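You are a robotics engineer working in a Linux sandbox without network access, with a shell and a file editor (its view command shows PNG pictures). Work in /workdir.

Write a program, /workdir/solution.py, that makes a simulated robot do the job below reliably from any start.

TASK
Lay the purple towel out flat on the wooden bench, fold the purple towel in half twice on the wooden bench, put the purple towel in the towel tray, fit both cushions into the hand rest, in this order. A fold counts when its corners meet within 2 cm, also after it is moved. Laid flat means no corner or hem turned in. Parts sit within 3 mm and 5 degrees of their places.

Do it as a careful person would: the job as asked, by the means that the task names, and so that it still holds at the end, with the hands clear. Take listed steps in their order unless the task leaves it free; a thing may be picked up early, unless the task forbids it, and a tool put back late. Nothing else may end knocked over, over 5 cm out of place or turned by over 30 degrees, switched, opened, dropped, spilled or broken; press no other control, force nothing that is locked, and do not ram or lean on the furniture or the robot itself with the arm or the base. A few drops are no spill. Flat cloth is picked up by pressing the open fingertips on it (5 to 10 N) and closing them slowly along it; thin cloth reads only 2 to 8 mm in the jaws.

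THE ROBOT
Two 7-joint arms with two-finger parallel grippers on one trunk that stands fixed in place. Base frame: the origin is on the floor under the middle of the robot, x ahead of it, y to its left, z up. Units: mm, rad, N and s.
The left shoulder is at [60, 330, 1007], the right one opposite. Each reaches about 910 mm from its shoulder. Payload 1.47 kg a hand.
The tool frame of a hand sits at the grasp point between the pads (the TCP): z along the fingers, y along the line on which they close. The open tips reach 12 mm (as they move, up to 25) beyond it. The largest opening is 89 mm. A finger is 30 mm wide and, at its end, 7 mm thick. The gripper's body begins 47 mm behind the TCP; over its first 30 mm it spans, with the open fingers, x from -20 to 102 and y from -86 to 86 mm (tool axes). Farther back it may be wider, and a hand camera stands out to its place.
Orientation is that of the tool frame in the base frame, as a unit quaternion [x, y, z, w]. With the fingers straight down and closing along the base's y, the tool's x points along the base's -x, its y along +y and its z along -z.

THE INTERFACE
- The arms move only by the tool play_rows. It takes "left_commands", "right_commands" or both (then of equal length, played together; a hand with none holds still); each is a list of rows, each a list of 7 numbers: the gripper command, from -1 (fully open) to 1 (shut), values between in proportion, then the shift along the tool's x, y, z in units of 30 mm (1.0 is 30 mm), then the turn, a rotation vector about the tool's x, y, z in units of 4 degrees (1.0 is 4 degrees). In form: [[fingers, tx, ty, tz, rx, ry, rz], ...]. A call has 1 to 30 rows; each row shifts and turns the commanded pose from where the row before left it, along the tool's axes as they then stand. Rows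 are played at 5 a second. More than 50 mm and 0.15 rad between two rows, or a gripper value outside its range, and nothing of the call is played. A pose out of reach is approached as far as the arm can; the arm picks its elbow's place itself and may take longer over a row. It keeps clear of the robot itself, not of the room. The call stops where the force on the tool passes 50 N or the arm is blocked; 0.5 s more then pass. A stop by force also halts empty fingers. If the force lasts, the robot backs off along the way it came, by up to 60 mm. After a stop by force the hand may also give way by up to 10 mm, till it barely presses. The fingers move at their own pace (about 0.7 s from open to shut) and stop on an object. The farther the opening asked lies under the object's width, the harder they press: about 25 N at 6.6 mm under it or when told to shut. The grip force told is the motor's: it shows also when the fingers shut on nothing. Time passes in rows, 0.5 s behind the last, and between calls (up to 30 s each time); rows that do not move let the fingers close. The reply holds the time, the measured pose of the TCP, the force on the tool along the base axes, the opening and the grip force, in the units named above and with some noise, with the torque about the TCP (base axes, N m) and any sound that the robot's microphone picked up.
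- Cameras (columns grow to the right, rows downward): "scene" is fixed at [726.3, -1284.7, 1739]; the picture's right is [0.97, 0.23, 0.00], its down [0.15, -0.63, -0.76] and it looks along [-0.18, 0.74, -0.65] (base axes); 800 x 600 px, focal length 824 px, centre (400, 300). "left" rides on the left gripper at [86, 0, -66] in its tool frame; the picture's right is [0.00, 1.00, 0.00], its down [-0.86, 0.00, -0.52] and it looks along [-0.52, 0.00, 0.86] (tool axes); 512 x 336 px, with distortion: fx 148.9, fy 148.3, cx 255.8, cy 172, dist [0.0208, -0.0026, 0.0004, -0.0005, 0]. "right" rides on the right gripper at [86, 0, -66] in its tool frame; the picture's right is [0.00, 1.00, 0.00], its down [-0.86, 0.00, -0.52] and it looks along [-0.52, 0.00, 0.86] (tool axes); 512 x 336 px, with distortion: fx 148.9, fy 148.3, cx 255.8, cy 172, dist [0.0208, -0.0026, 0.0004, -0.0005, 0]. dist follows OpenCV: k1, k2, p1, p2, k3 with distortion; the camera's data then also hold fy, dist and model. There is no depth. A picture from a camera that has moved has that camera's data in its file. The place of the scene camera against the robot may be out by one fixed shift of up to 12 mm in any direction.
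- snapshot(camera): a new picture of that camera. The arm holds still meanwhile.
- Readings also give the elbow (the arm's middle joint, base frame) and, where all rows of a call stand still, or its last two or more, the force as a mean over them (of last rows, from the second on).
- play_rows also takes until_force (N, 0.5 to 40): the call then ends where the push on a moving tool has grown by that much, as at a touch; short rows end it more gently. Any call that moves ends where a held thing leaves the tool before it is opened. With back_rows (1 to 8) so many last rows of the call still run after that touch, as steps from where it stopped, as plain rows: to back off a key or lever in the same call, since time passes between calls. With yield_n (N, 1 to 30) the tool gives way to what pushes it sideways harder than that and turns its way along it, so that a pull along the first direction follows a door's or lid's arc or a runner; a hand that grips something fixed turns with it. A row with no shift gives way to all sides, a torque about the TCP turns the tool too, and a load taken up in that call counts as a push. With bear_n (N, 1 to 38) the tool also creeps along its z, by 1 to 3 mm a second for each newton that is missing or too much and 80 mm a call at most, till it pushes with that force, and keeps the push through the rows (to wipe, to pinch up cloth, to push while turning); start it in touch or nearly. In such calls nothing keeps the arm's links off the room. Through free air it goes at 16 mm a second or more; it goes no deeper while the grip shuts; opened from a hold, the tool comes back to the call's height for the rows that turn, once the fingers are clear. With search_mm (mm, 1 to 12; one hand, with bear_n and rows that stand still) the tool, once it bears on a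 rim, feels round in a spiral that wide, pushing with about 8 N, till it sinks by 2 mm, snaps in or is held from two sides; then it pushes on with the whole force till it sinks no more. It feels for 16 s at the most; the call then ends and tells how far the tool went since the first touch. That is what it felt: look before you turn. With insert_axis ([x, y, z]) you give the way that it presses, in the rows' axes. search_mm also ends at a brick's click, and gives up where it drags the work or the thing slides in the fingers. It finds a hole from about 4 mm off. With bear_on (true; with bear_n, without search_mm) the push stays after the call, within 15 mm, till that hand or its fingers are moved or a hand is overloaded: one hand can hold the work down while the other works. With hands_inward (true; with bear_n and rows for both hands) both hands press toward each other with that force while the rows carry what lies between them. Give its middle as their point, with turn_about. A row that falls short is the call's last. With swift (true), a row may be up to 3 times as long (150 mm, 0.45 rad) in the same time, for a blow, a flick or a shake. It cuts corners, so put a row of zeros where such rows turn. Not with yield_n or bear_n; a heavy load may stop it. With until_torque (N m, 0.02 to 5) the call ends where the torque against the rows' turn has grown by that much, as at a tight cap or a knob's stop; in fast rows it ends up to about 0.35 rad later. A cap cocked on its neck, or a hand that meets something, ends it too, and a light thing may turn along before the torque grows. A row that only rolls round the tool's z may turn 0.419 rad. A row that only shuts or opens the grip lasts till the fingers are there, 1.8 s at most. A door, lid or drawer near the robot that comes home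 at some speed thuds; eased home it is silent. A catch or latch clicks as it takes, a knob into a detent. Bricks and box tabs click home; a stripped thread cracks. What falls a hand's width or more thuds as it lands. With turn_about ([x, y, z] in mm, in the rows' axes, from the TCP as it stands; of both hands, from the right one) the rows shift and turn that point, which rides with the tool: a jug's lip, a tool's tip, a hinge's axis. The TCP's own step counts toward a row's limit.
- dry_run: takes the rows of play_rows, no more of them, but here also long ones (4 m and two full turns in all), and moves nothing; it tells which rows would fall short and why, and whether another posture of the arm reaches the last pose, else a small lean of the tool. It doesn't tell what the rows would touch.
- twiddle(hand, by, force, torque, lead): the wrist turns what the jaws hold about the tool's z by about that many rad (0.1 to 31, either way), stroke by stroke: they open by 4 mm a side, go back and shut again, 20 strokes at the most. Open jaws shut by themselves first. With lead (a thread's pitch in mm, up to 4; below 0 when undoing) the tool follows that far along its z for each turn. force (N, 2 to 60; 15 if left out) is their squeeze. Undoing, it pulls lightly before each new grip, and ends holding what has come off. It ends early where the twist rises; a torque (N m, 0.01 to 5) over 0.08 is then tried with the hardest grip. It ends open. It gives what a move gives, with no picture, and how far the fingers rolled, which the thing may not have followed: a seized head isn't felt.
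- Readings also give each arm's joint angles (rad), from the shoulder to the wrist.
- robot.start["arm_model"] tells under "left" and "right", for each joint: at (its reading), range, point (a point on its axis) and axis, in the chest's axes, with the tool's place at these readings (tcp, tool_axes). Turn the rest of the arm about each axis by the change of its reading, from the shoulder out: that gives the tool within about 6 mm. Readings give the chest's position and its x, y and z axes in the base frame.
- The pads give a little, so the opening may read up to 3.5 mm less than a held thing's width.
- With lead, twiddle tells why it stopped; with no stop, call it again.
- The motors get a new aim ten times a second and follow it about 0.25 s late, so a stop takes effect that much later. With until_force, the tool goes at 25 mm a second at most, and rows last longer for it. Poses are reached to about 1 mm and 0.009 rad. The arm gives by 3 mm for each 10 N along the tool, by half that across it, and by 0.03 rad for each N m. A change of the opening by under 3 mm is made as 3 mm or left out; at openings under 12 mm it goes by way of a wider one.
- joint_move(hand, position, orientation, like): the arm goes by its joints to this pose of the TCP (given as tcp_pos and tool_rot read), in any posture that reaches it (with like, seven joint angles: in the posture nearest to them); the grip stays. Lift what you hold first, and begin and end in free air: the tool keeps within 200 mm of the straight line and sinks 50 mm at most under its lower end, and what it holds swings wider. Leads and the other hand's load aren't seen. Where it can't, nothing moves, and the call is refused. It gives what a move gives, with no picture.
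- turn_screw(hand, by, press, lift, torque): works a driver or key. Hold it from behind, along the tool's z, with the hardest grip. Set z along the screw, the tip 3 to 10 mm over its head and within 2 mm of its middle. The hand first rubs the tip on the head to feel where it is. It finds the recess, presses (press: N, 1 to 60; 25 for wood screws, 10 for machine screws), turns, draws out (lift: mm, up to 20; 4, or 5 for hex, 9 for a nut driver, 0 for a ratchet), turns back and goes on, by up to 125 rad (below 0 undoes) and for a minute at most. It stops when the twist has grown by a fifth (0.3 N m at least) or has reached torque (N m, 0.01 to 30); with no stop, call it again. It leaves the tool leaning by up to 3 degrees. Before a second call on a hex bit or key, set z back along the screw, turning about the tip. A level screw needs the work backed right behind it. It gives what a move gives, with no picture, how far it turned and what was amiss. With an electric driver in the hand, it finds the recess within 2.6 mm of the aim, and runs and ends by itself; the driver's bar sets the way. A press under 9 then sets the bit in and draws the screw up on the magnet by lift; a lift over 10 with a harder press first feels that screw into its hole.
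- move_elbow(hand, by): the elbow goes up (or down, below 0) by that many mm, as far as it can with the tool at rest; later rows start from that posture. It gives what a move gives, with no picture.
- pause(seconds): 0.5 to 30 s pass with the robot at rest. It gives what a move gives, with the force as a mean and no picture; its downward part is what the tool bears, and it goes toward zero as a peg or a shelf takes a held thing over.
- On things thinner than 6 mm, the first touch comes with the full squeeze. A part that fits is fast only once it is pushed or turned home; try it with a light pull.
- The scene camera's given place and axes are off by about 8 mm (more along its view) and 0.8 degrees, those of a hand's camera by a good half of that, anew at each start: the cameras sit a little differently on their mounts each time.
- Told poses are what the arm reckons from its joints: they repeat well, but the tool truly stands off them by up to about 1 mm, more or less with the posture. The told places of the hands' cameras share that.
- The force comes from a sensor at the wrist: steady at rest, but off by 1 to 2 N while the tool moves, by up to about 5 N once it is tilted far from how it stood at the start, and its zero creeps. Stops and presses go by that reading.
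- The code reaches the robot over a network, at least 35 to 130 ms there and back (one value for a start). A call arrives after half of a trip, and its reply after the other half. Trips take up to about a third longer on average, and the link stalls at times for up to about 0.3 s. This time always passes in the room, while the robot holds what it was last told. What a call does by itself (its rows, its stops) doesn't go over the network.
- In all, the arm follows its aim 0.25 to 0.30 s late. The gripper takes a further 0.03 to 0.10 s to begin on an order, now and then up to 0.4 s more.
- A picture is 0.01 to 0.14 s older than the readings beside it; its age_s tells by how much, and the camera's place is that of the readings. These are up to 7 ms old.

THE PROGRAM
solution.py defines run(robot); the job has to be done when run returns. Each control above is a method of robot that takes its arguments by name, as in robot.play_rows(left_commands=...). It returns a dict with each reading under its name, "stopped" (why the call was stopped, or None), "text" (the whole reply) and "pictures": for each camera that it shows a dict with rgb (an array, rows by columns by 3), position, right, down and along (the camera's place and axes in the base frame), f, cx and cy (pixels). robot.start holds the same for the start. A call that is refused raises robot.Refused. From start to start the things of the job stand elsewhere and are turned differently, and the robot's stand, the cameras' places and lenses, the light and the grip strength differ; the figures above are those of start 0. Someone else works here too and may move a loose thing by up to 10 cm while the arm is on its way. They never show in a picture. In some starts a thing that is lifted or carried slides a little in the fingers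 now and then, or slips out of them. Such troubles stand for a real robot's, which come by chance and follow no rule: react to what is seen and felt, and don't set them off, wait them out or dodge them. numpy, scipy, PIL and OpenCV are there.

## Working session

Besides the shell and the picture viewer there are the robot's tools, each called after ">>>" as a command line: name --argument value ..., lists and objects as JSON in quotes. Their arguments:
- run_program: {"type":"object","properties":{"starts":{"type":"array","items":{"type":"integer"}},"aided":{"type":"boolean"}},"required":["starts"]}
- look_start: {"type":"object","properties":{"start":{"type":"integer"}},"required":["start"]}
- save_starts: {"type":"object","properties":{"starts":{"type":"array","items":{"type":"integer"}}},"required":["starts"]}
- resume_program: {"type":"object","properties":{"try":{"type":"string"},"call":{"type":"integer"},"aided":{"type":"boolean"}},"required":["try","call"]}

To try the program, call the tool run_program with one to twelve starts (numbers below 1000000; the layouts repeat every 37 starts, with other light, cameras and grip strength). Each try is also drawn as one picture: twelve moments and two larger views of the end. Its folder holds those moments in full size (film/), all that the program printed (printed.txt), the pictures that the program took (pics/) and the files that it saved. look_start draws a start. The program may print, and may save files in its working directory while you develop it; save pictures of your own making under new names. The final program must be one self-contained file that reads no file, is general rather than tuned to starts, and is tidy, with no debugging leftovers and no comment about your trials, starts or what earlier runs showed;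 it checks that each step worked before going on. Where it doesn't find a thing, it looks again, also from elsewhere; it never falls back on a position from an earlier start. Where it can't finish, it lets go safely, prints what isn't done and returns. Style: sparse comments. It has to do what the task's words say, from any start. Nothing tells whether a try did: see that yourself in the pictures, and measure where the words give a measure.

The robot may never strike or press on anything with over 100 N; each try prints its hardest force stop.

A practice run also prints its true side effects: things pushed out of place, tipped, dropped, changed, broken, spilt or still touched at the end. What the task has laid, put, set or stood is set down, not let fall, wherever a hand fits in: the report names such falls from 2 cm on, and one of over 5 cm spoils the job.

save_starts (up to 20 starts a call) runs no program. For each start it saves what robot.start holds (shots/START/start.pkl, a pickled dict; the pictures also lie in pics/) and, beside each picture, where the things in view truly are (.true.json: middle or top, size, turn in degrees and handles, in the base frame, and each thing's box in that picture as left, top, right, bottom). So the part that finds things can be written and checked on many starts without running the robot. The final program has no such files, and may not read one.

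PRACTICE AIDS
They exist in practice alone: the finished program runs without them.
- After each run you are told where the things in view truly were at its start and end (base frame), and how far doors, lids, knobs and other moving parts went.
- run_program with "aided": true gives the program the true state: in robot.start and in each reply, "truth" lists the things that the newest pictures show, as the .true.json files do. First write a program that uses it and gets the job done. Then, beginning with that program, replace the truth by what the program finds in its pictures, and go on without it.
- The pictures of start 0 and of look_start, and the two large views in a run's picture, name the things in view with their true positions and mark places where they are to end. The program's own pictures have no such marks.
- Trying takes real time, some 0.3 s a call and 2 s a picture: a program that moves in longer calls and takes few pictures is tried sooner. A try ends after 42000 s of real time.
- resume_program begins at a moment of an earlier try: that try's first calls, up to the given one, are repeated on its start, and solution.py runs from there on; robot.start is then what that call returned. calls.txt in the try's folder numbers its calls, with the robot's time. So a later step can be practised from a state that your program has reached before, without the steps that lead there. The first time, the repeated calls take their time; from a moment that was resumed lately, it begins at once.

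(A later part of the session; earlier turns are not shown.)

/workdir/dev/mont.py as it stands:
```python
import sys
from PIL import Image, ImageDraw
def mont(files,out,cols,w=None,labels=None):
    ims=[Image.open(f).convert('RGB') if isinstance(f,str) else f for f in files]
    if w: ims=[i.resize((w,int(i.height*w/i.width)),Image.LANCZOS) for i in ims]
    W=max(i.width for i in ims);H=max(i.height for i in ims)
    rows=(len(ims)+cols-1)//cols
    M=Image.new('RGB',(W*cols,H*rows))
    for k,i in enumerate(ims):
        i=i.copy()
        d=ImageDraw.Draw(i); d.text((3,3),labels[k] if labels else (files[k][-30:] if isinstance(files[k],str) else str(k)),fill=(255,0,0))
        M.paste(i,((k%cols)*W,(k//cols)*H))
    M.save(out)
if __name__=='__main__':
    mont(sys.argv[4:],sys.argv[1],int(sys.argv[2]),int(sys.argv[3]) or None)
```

View /workdir/view/a.png

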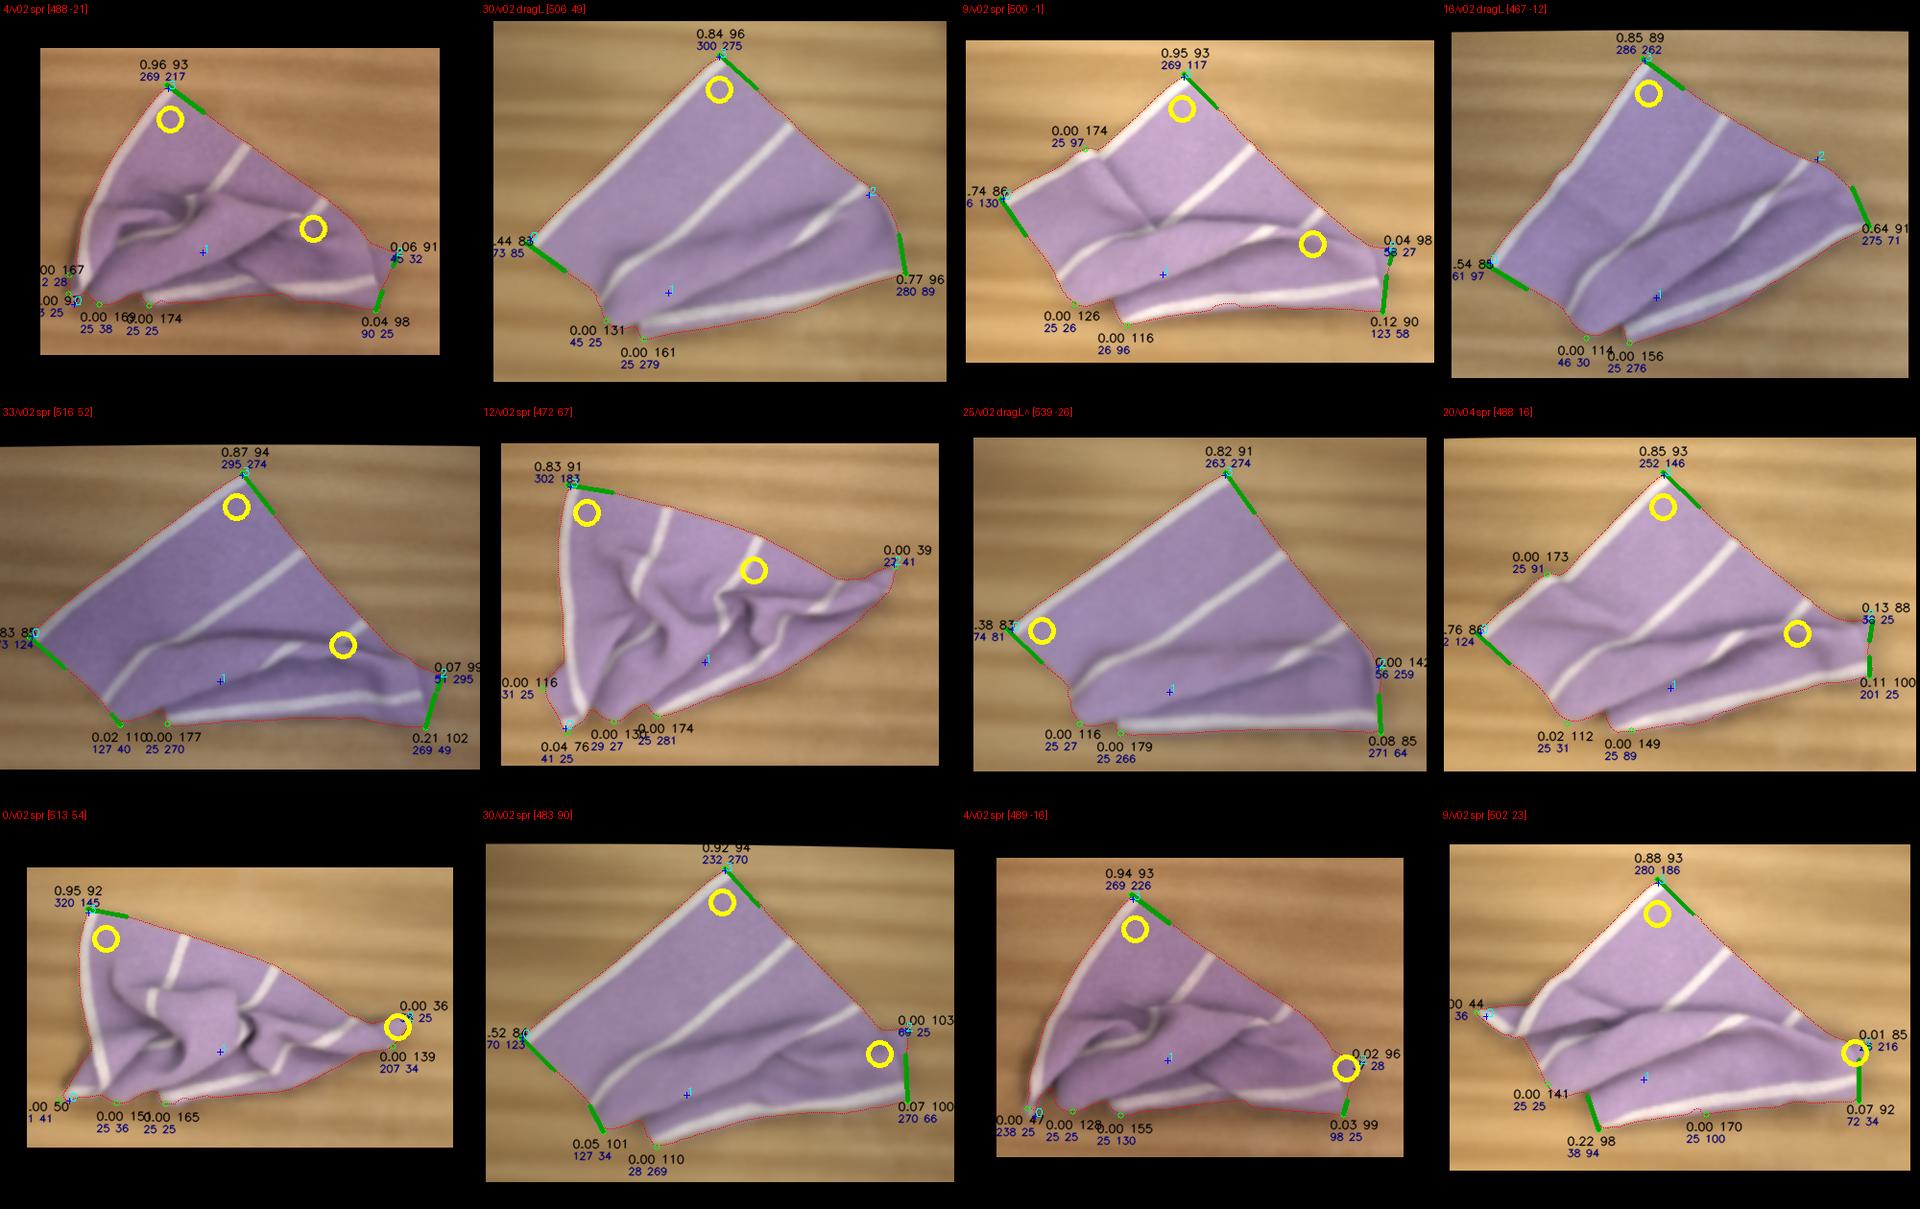

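```bash
cd /workdir && ls runs/020_start20 runs/019_start9 | tr '\n' ' '; echo; for r in 013 014 015 016; do python3 dev/sm.py $r 2>/dev/null | grep -E "==|spread [0-9]|R |ha\(" | cut -c1-200; done; cut -c1-200 runs/019_start9/log.txt; cat runs/020_start9/printed.txt | head
```

```text
runs/019_start9: calls.txt film film.png log.txt mount.pkl pics printed.txt s01_down.png s02_scoop.png s03_scoop.png s04_scoop.png s05_shut.png s06_hang.png s07_hang.png s08_above.png s09_in.png s10_in.png s11_open.png s12_up.png s13_look.png solution.py tmp.pkl  runs/020_start20: calls.txt film film.png hang.pkl log.txt mid1left.pkl mid1right.pkl mid2left.pkl mount.pkl p01_tray.pkl p02_corner.pkl pics printed.txt s01_shut.png s02_shut.png s03_shut.png s04_hang.png s05_up.png solution.py tmp.pkl v01.pkl v02.pkl v03.pkl v04.pkl v05.pkl v06.pkl v07.pkl v08.pkl v09.pkl v10.pkl v11.pkl 
== 013_start0
== 013_start3
== 013_start4
== 013_start30
== 014_start0
== 015_start0
== 015_start3
== 015_start4
== 015_start30
== 016_start0
== 016_start4
== 016_start9
[65] v06 0.26 spread 16 rel [[9, -1], [16, -1], [0, 0], [2, 6]] z[24, 9, 6, 29] [198 141 197 149] 7.0 0.97 sh(12.7/28) ha(12.0/27) ab(11.6/26)
[81] v07 0.37 spread 34 rel [[-33, -10], [-3, -9], [0, 0], [-19, 8]] z[35, 12, 7, 38]
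== 016_start30
mount {'left': array([-0.6, -1.2, -4.2, -0.8, -0. , -0.5]), 'right': array([  4.3, -10.3,  -5.7,  -0. ,   0. ,   0.1])}
R before spread 16 rel [[9, -1], [16, -1], [0, 0], [2, 6]] z [24, 9, 6, 29] at [ 423.8 -213. ]
* sides [200.4 143.5 199.4 151.3] 7.3 0.99
[5] down t=146.8 wall=1422 r [ 483.8 -201.8  766.1    0.8   -0.2   13.3] sw1 F[-0.7  0.1  2.9] w78.0 g1
       T [[426, -215, 764], [433, -215, 750], [417, -214, 746], [419, -209, 769]] open 0.27 top 795
[7] scoop t=148.8 wall=1454 r [ 484.4 -195.   771.     0.6   -0.1   17. ] sw1 F[-0.5 -2.9  4.5] w58.8 g2
       T [[428, -217, 763], [435, -216, 749], [419, -215, 746], [421, -210, 768]] open 0.26 top 792
[9] scoop t=150.6 wall=1488 r [ 484.  -188.9  772.6    0.8   -0.3   23.8] sw2 F[-0.8 -2.8  4.7] w40.0 g1
       T [[430, -216, 770], [441, -213, 752], [422, -216, 744], [421, -206, 776]] open 0.26 top 790
[11] scoop t=152.3 wall=1527 r [ 483.3 -184.6  771.     0.7   -0.7   35.3] sw3 F[-0.7 -2.9  5.7] w24.4 g2
       T [[433, -213, 770], [444, -206, 753], [431, -211, 743], [421, -197, 787]] open 0.25 top 791
[13] shut t=153.9 wall=1568 r [ 483.3 -183.6  771.3    0.8   -0.7   35.5] sw3 F[ 0.6 -1.   4. ] w14.8 g29
       T [[433, -207, 785], [446, -204, 752], [438, -208, 743], [424, -192, 794]] open 0.24 top 796
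[15] hang t=156.8 wall=1631 r [482.8 -80.4 970.3   0.8  -0.7  19.7] sw0 F[ 0.5 -0.2 -0.9] w14.0 g25
       T [[431, -94, 992], [443, -103, 954], [434, -109, 945], [421, -68, 996]] open 0.09 top 996
[18] above t=161.2 wall=1720 r [ 387.6 -510.   974.3   86.9  -14.8    0.7] sw0 F[ 0.2  0.2 -0.7] w13.6 g24
       T [[395, -562, 997], [406, -554, 957], [414, -566, 957], [369, -576, 995]] open 0.09 top 997
[20] in t=165.7 wall=1807 r [ 539.6 -518.1  779.    86.9  -25.5    1. ] sw0 F[-4.8 -0.3 17.8] w14.4 g27
       T [[558, -570, 793], [552, -563, 760], [556, -574, 752], [543, -582, 796]] open 0.23 top 800
[23] open t=168.4 wall=1872 r [ 561.2 -518.6  763.7   86.7  -25.     1.1] sw0 F[-1.5 -1.1  7.1] w74.3 g2
       T [[561, -568, 796], [561, -565, 779], [559, -574, 760], [545, -577, 804]] open 0.24 top 805
* raise left 6
R after spread 21 rel [[4, -2], [-1, 4], [0, 0], [-9, -15]] z [27, 20, 7, 38] at [ 569.5 -574.2]
```

```bash
cd /workdir && python3 dev/mont.py view/a.png 4 480 runs/019_start9/s*.png; sed -n '/def carry/,/def stow/p' /tmp/src_018/h_fold.py
```

```text
    def carry(self, corners, tray):
        """Takes the folded towel by its closed end and lays it along the tray, free end first."""
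        cell, middle, depth = self.cell, corners.mean(0), P.get("depth", 56)
        spine = corners[[0, 3]].mean(0)
        bite = Bite(spine, unit(middle - spine), depth, 5)
        back = ray(wrap(tray.turn, 180) + 180)
        swing = wrap(bearing(back) - bearing(bite.still))
        bite.turn += wrist_turns({"right": [(bite.spot, bite.turn), (tray.middle, bite.turn + swing)]})["right"]
        self.middle = middle
        if not self.pinch({"right": bite}, P.get("force", 10), 34) or cell.width("right") < 7:
            return self.let_go({"right": bite.still}, depth + 14)
        length = 2 * norm(middle - spine) - depth
        cell.move({"right": [cell.over(bite.spot + bite.still * length * k, length * z + 15, bite.turn, bite.still * lean)
                             for k, z, lean in ((0.15, 0.4, 12), (0.55, 0.9, 25), (0.65, 1.35, 25))]}, 30)
        note("hang")  # dev
        shot("scene", "hang")  # dev
        goal = tray.middle - back * norm(middle - bite.spot)
        way = [cell.over(goal + back * length * k, length * z + 26, bite.turn + swing, back * lean)
               for k, z, lean in ((0.9, 1.28, 25), (0.85, 0.9, 25), (0.3, 0.35, 15), (0, 0, 5))]
        cell.move({"right": way[:1]}, 30)
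        note("above")  # dev
        shot("scene", "above")  # dev
        if self.holds(["right"]):
            cell.move({"right": way[1:]}, 20)
            self.middle = tray.middle
        note("in")  # dev
        self.let_go({"right": back}, depth + 14)

    def stow(self, find_tray):
```

View /workdir/view/a.png

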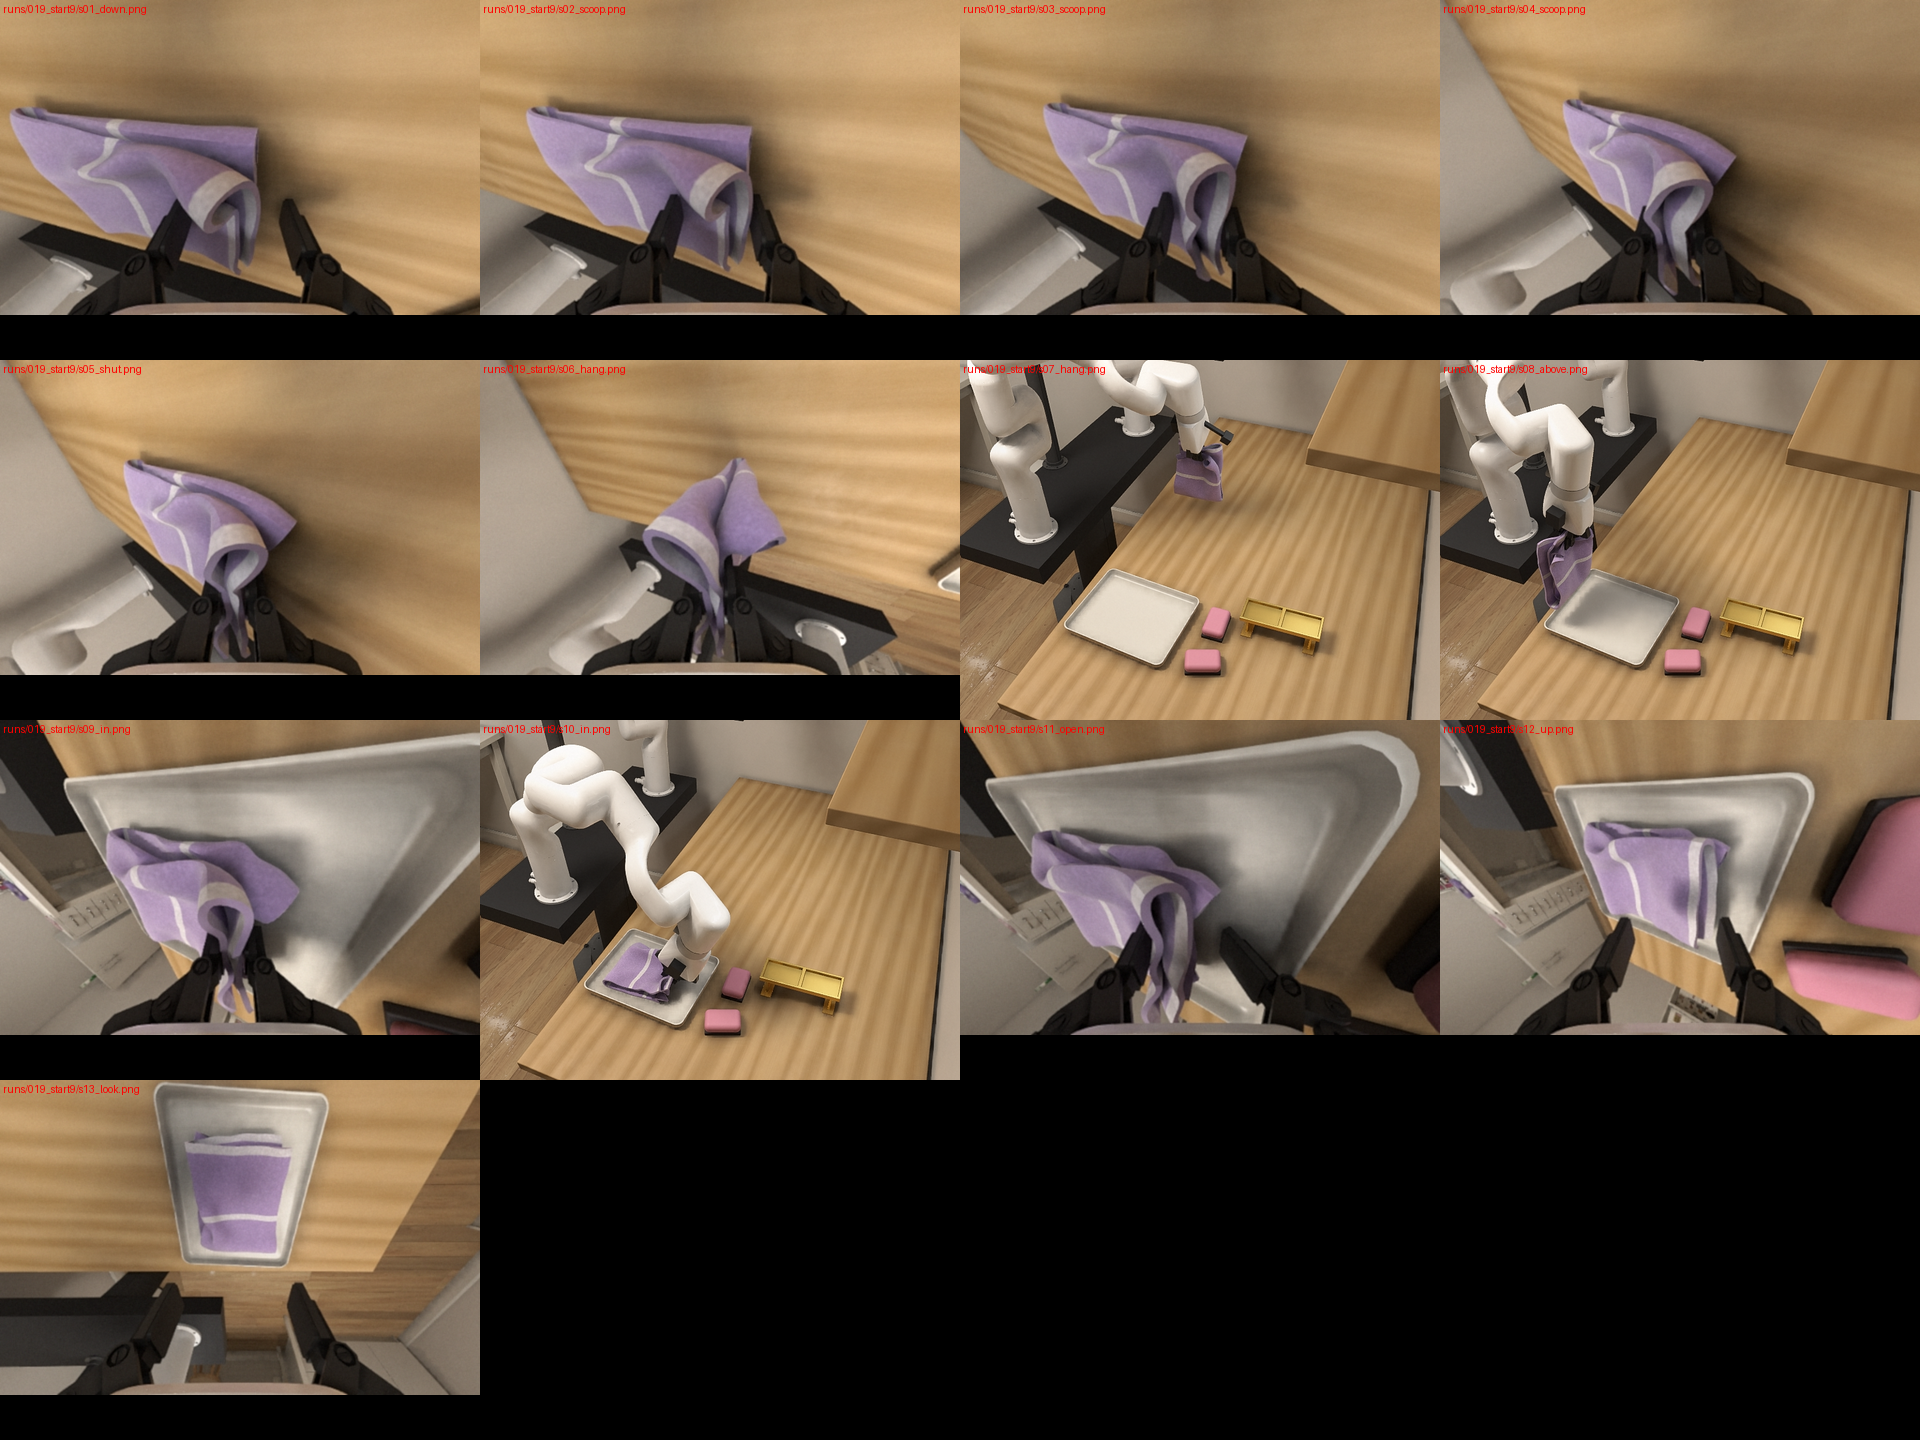

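```bash
cd /workdir && grep -A22 "look v06" runs/016_start9/log.txt | grep -E "press|shut|hang|in t" | cut -c1-150; grep -A12 "look v07" runs/020_start20/log.txt | grep -E "press|shut|mid|down" | cut -c1-150;  grep -E "down t|shut t" runs/020_start20/log.txt | tail -6 | cut -c1-150; grep -E "press t|shut t|lifted t|taut t|laid t" runs/020_start9/log.txt | head -24 | cut -c1-190; sed -n 20,32p runs/020_start9/calls.txt | cut -c1-200
```

```text
[69] press t=148.8 wall=1117 r [483.8 -44.  776.6   0.5   0.2  -4.7] sw0 F[0.2 0.3 0. ] w66.8 g0
[70] shut t=151.3 wall=1157 r [485.6 -73.4 776.6   0.6   0.6  -4.6] sw0 F[0.1 2.4 8.7] w12.7 g28
[71] hang t=153.8 wall=1199 r [ 483.2 -158.1  963.5    0.9   -0.   -25.1] sw0 F[ 0.3 -0.1 -0.9] w12.0 g27
[75] in t=161.8 wall=1335 r [ 534.5 -517.   790.9  -93.1   -5.3    0.2] sw12 F[0.3 0.1 0.1] w11.2 g25
[81] press t=171.5 wall=1501 l [482.2 183.2 765.2  -1.5   0.3  -2.4] sw5 F[-1.9 -0.6  6.4] w57.3 g2
[82] shut t=173.9 wall=1545 l [483.4 157.  770.2  -1.5   0.4  -2.2] sw5 F[0.2 1.1 8.9] w9.8 g28
[83] mid t=176.2 wall=1590 l [474.8   4.8 898.   -1.4  -0.3   0.2] sw2 F[ 0.   0.3 -0.3] w7.4 g23
[85] down t=178.7 wall=1634 l [ 471.7 -150.7  791.9   -1.4   -0.    -0.2] sw4 F[-0.1 -0.6  1.1] w7.4 g24
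[98] down t=199.5 wall=1734 r [ 484.  -190.   768.5   -0.9    0.5   15.2] sw1 F[0.6 0.  2.7] w69.8 g1
[100] shut t=206.3 wall=1893 r [ 484.4 -176.7  772.1   -0.2    0.3   35.3] sw4 F[ 0.4 -0.2  7.7] w9.0 g28
[110] down t=222.6 wall=1989 r [ 483.3 -180.   768.4   -0.3    0.    14.9] sw0 F[ 0.1 -0.2  2.3] w69.8 g0
[112] shut t=229.4 wall=2074 r [ 484.7 -165.7  772.3   -0.6    0.5   35.5] sw3 F[1.  0.4 5.6] w8.6 g27
[122] down t=242.1 wall=2144 r [ 484.5 -173.2  768.5   -0.5    0.1   15.1] sw0 F[ 0.7 -0.8  1.4] w69.8 g0
[124] shut t=248.7 wall=2216 r [ 485.  -159.   771.1   -0.2    0.2   35.2] sw0 F[1.6 0.3 2.6] w17.6 g28
[13] press t=26.8 wall=90 l [561.7  93.  766.2 -21.2   0.2   0.2] sw6 F[-1.   0.6  5.7] w49.1 g1
[14] shut t=29.7 wall=127 l [563.   94.1 768.1 -21.    0.2   0.2] sw6 F[0.6 1.6 6.4] w8.0 g25
[24] press t=51.1 wall=282 l [643.5   6.7 767.1 -93.2   0.1  -0.1] sw4 F[-1.5  0.9  6.5] w49.1 g2 r [ 492.1 -145.7  771.7   34.7   -0.3    0.5] sw2 F[0.1 0.3 4.7] w49.1 g1
[25] shut t=57.6 wall=383 l [623.1   7.5 768.8 -93.    0.5  -0.3] sw4 F[ 0.6 -0.4  7.8] w5.6 g6 r [ 480.4 -127.3  772.6   35.    -0.1    0.2] sw2 F[ 0.4 -0.5  6.8] w4.1 g28
[26] lifted t=60.3 wall=428 l [ 363.8   84.5 1049.2  -54.7  -23.5    0.3] sw0 F[-0.5 -2.   1.1] w5.6 g5 r [ 363.8 -114.8 1049.1   64.8  -23.5   -0.3] sw0 F[ 0.6  1.1 -0.7] w3.6 g27
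[27] taut t=61.7 wall=447 l [ 364.1   88.1 1051.   -54.9  -23.6    0.1] sw0 F[-0.5 -4.   1. ] w4.1 g28 r [ 363.6 -119.1 1050.4   65.4  -23.4    0.3] sw1 F[ 0.1  3.  -1. ] w3.6 g28
[28] laid t=66.2 wall=509 l [675.1 177.5 775.5 -44.9  -0.1   0.3] sw8 F[-0.2 -2.5  1. ] w4.1 g28 r [676.1 -28.1 776.5  73.3  -0.3  -0.2] sw7 F[-0.1  1.8  1. ] w3.6 g28
[36] press t=82.4 wall=592 l [695.1 184.7 766.8 -42.1   0.1  -0.1] sw8 F[-0.8 -0.4  5.9] w49.1 g0 r [ 627.3 -161.8  766.6   10.2    0.2    0.2] sw2 F[-1.9  0.7  6.6] w49.1 g2
[37] shut t=88.9 wall=698 l [681.7 168.8 768.6 -41.9   0.3  -0.4] sw8 F[1.7 0.6 7. ] w4.1 g28 r [ 625.6 -142.2  768.8   10.2    0.5    0. ] sw2 F[ 0.4 -1.8  6.8] w1.5 g6
[45] press t=104.0 wall=774 l [440.8 161.  766.7  51.7   0.5  -0.4] sw4 F[ 0.3 -0.1  4.6] w49.1 g0
[46] shut t=110.5 wall=840 l [458.9 147.2 768.8  51.6   0.2  -0.2] sw5 F[-0.7  0.8  6.1] w3.2 g7
[56] press t=131.3 wall=1020 l [476.3 212.3 768.5  24.4  -0.1  -0.1] sw3 F[-0.8 -0.7  4.9] w49.1 g0
[57] shut t=137.8 wall=1114 l [486.4 193.1 770.3  24.7   0.3  -0.3] sw3 F[0.2 0.6 6.8] w3.2 g12
[67] press t=157.8 wall=1296 l [474.3 211.4 768.3  30.9   0.5  -0.5] sw2 F[-1.  -1.   5.3] w49.1 g1
[68] shut t=164.3 wall=1379 l [486.1 193.4 770.7  31.    0.6   0.2] sw2 F[-0.5  0.2  6.4] w3.2 g13
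[78] press t=189.7 wall=1605 l [ 472.3  216.1  767.5 -162.4    0.2   -0.1] sw3 F[ 0.  -0.2  5. ] w49.1 g1 r [ 368.7 -142.2  765.6  119.2    0.7    0.1] sw0 F[ 1.4 -0.1  5.6] w49.1 g1
[79] shut t=196.2 wall=1694 l [ 480.1  196.3  769.3 -162.1    0.3   -0.2] sw4 F[-0.2  2.   7. ] w3.6 g5 r [ 387.3 -132.2  768.4  119.2    0.1   -0.1] sw0 F[-0.7 -0.7  6.6] w4.1 g7
[80] lifted t=200.1 wall=1772 l [ 364.1  159.4 1050.2  -68.9  -23.2    0.4] sw1 F[-0.5 -1.1  0.8] w3.6 g5 r [ 364.7 -160.4 1049.7   59.8  -23.1   -0.1] sw0 F[ 0.8  0.2 -1.2] w4.1 g6
[81] taut t=201.8 wall=1801 l [ 364.5  181.9 1052.7  -68.4  -23.3   -0.1] sw2 F[-0.3 -3.1  0.7] w3.6 g5 r [ 364.3 -182.1 1053.3   59.9  -23.2   -0. ] sw0 F[ 0.6  2.1 -0.9] w4.1 g6
[82] laid t=206.5 wall=1873 l [675.1 179.9 776.9 -44.8  -0.1  -0.1] sw10 F[-0.5 -0.5  2.8] w4.1 g5 r [ 673.7 -179.4  774.8   44.8   -0.3    0.1] sw3 F[-0.4  0.8  0.7] w4.1 g7
[91] press t=224.8 wall=1952 l [ 462.8  207.7  766.4 -143.5    0.5   -0.2] sw5 F[-0.1 -1.   5.5] w49.6 g1 r [ 428.9 -172.1  765.8  134.7    0.4    0.3] sw2 F[1.3 0.9 5.7] w49.6 g2
[92] shut t=231.3 wall=2018 l [ 476.5  190.6  769.2 -143.6    0.4   -0. ] sw5 F[-0.1  0.4  6.2] w5.2 g7 r [ 444.1 -157.5  768.7  134.6   -0.2    0.4] sw2 F[-0.8 -1.   7.2] w2.8 g4
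[93] lifted t=232.8 wall=2033 l [ 447.2  183.2  837.8 -123.6   -5.9    0.1] sw2 F[ 0.4 -0.5  0. ] w5.2 g7 r [ 422.5 -158.1  838.   116.6   -5.9   -0.1] sw0 F[ 0.7  0.3 -0.2] w0.0 g23
[93] taut t=232.8 wall=2033 l [ 447.2  183.2  837.8 -123.6   -5.9    0.1] sw2 F[ 0.4 -0.5  0. ] w5.2 g7 r [ 422.5 -158.1  838.   116.6   -5.9   -0.1] sw0 F[ 0.7  0.3 -0.2] w0.0 g23
20 43.1 s play_rows
21 43.3 s snapshot
22 48.0 s play_rows
23 49.4 s play_rows
24 51.1 s play_rows
25 57.6 s play_rows
26 60.3 s play_rows
27 61.7 s play_rows
28 66.2 s play_rows
29 68.1 s play_rows
30 70.2 s play_rows
31 71.0 s play_rows
32 74.9 s play_rows
```

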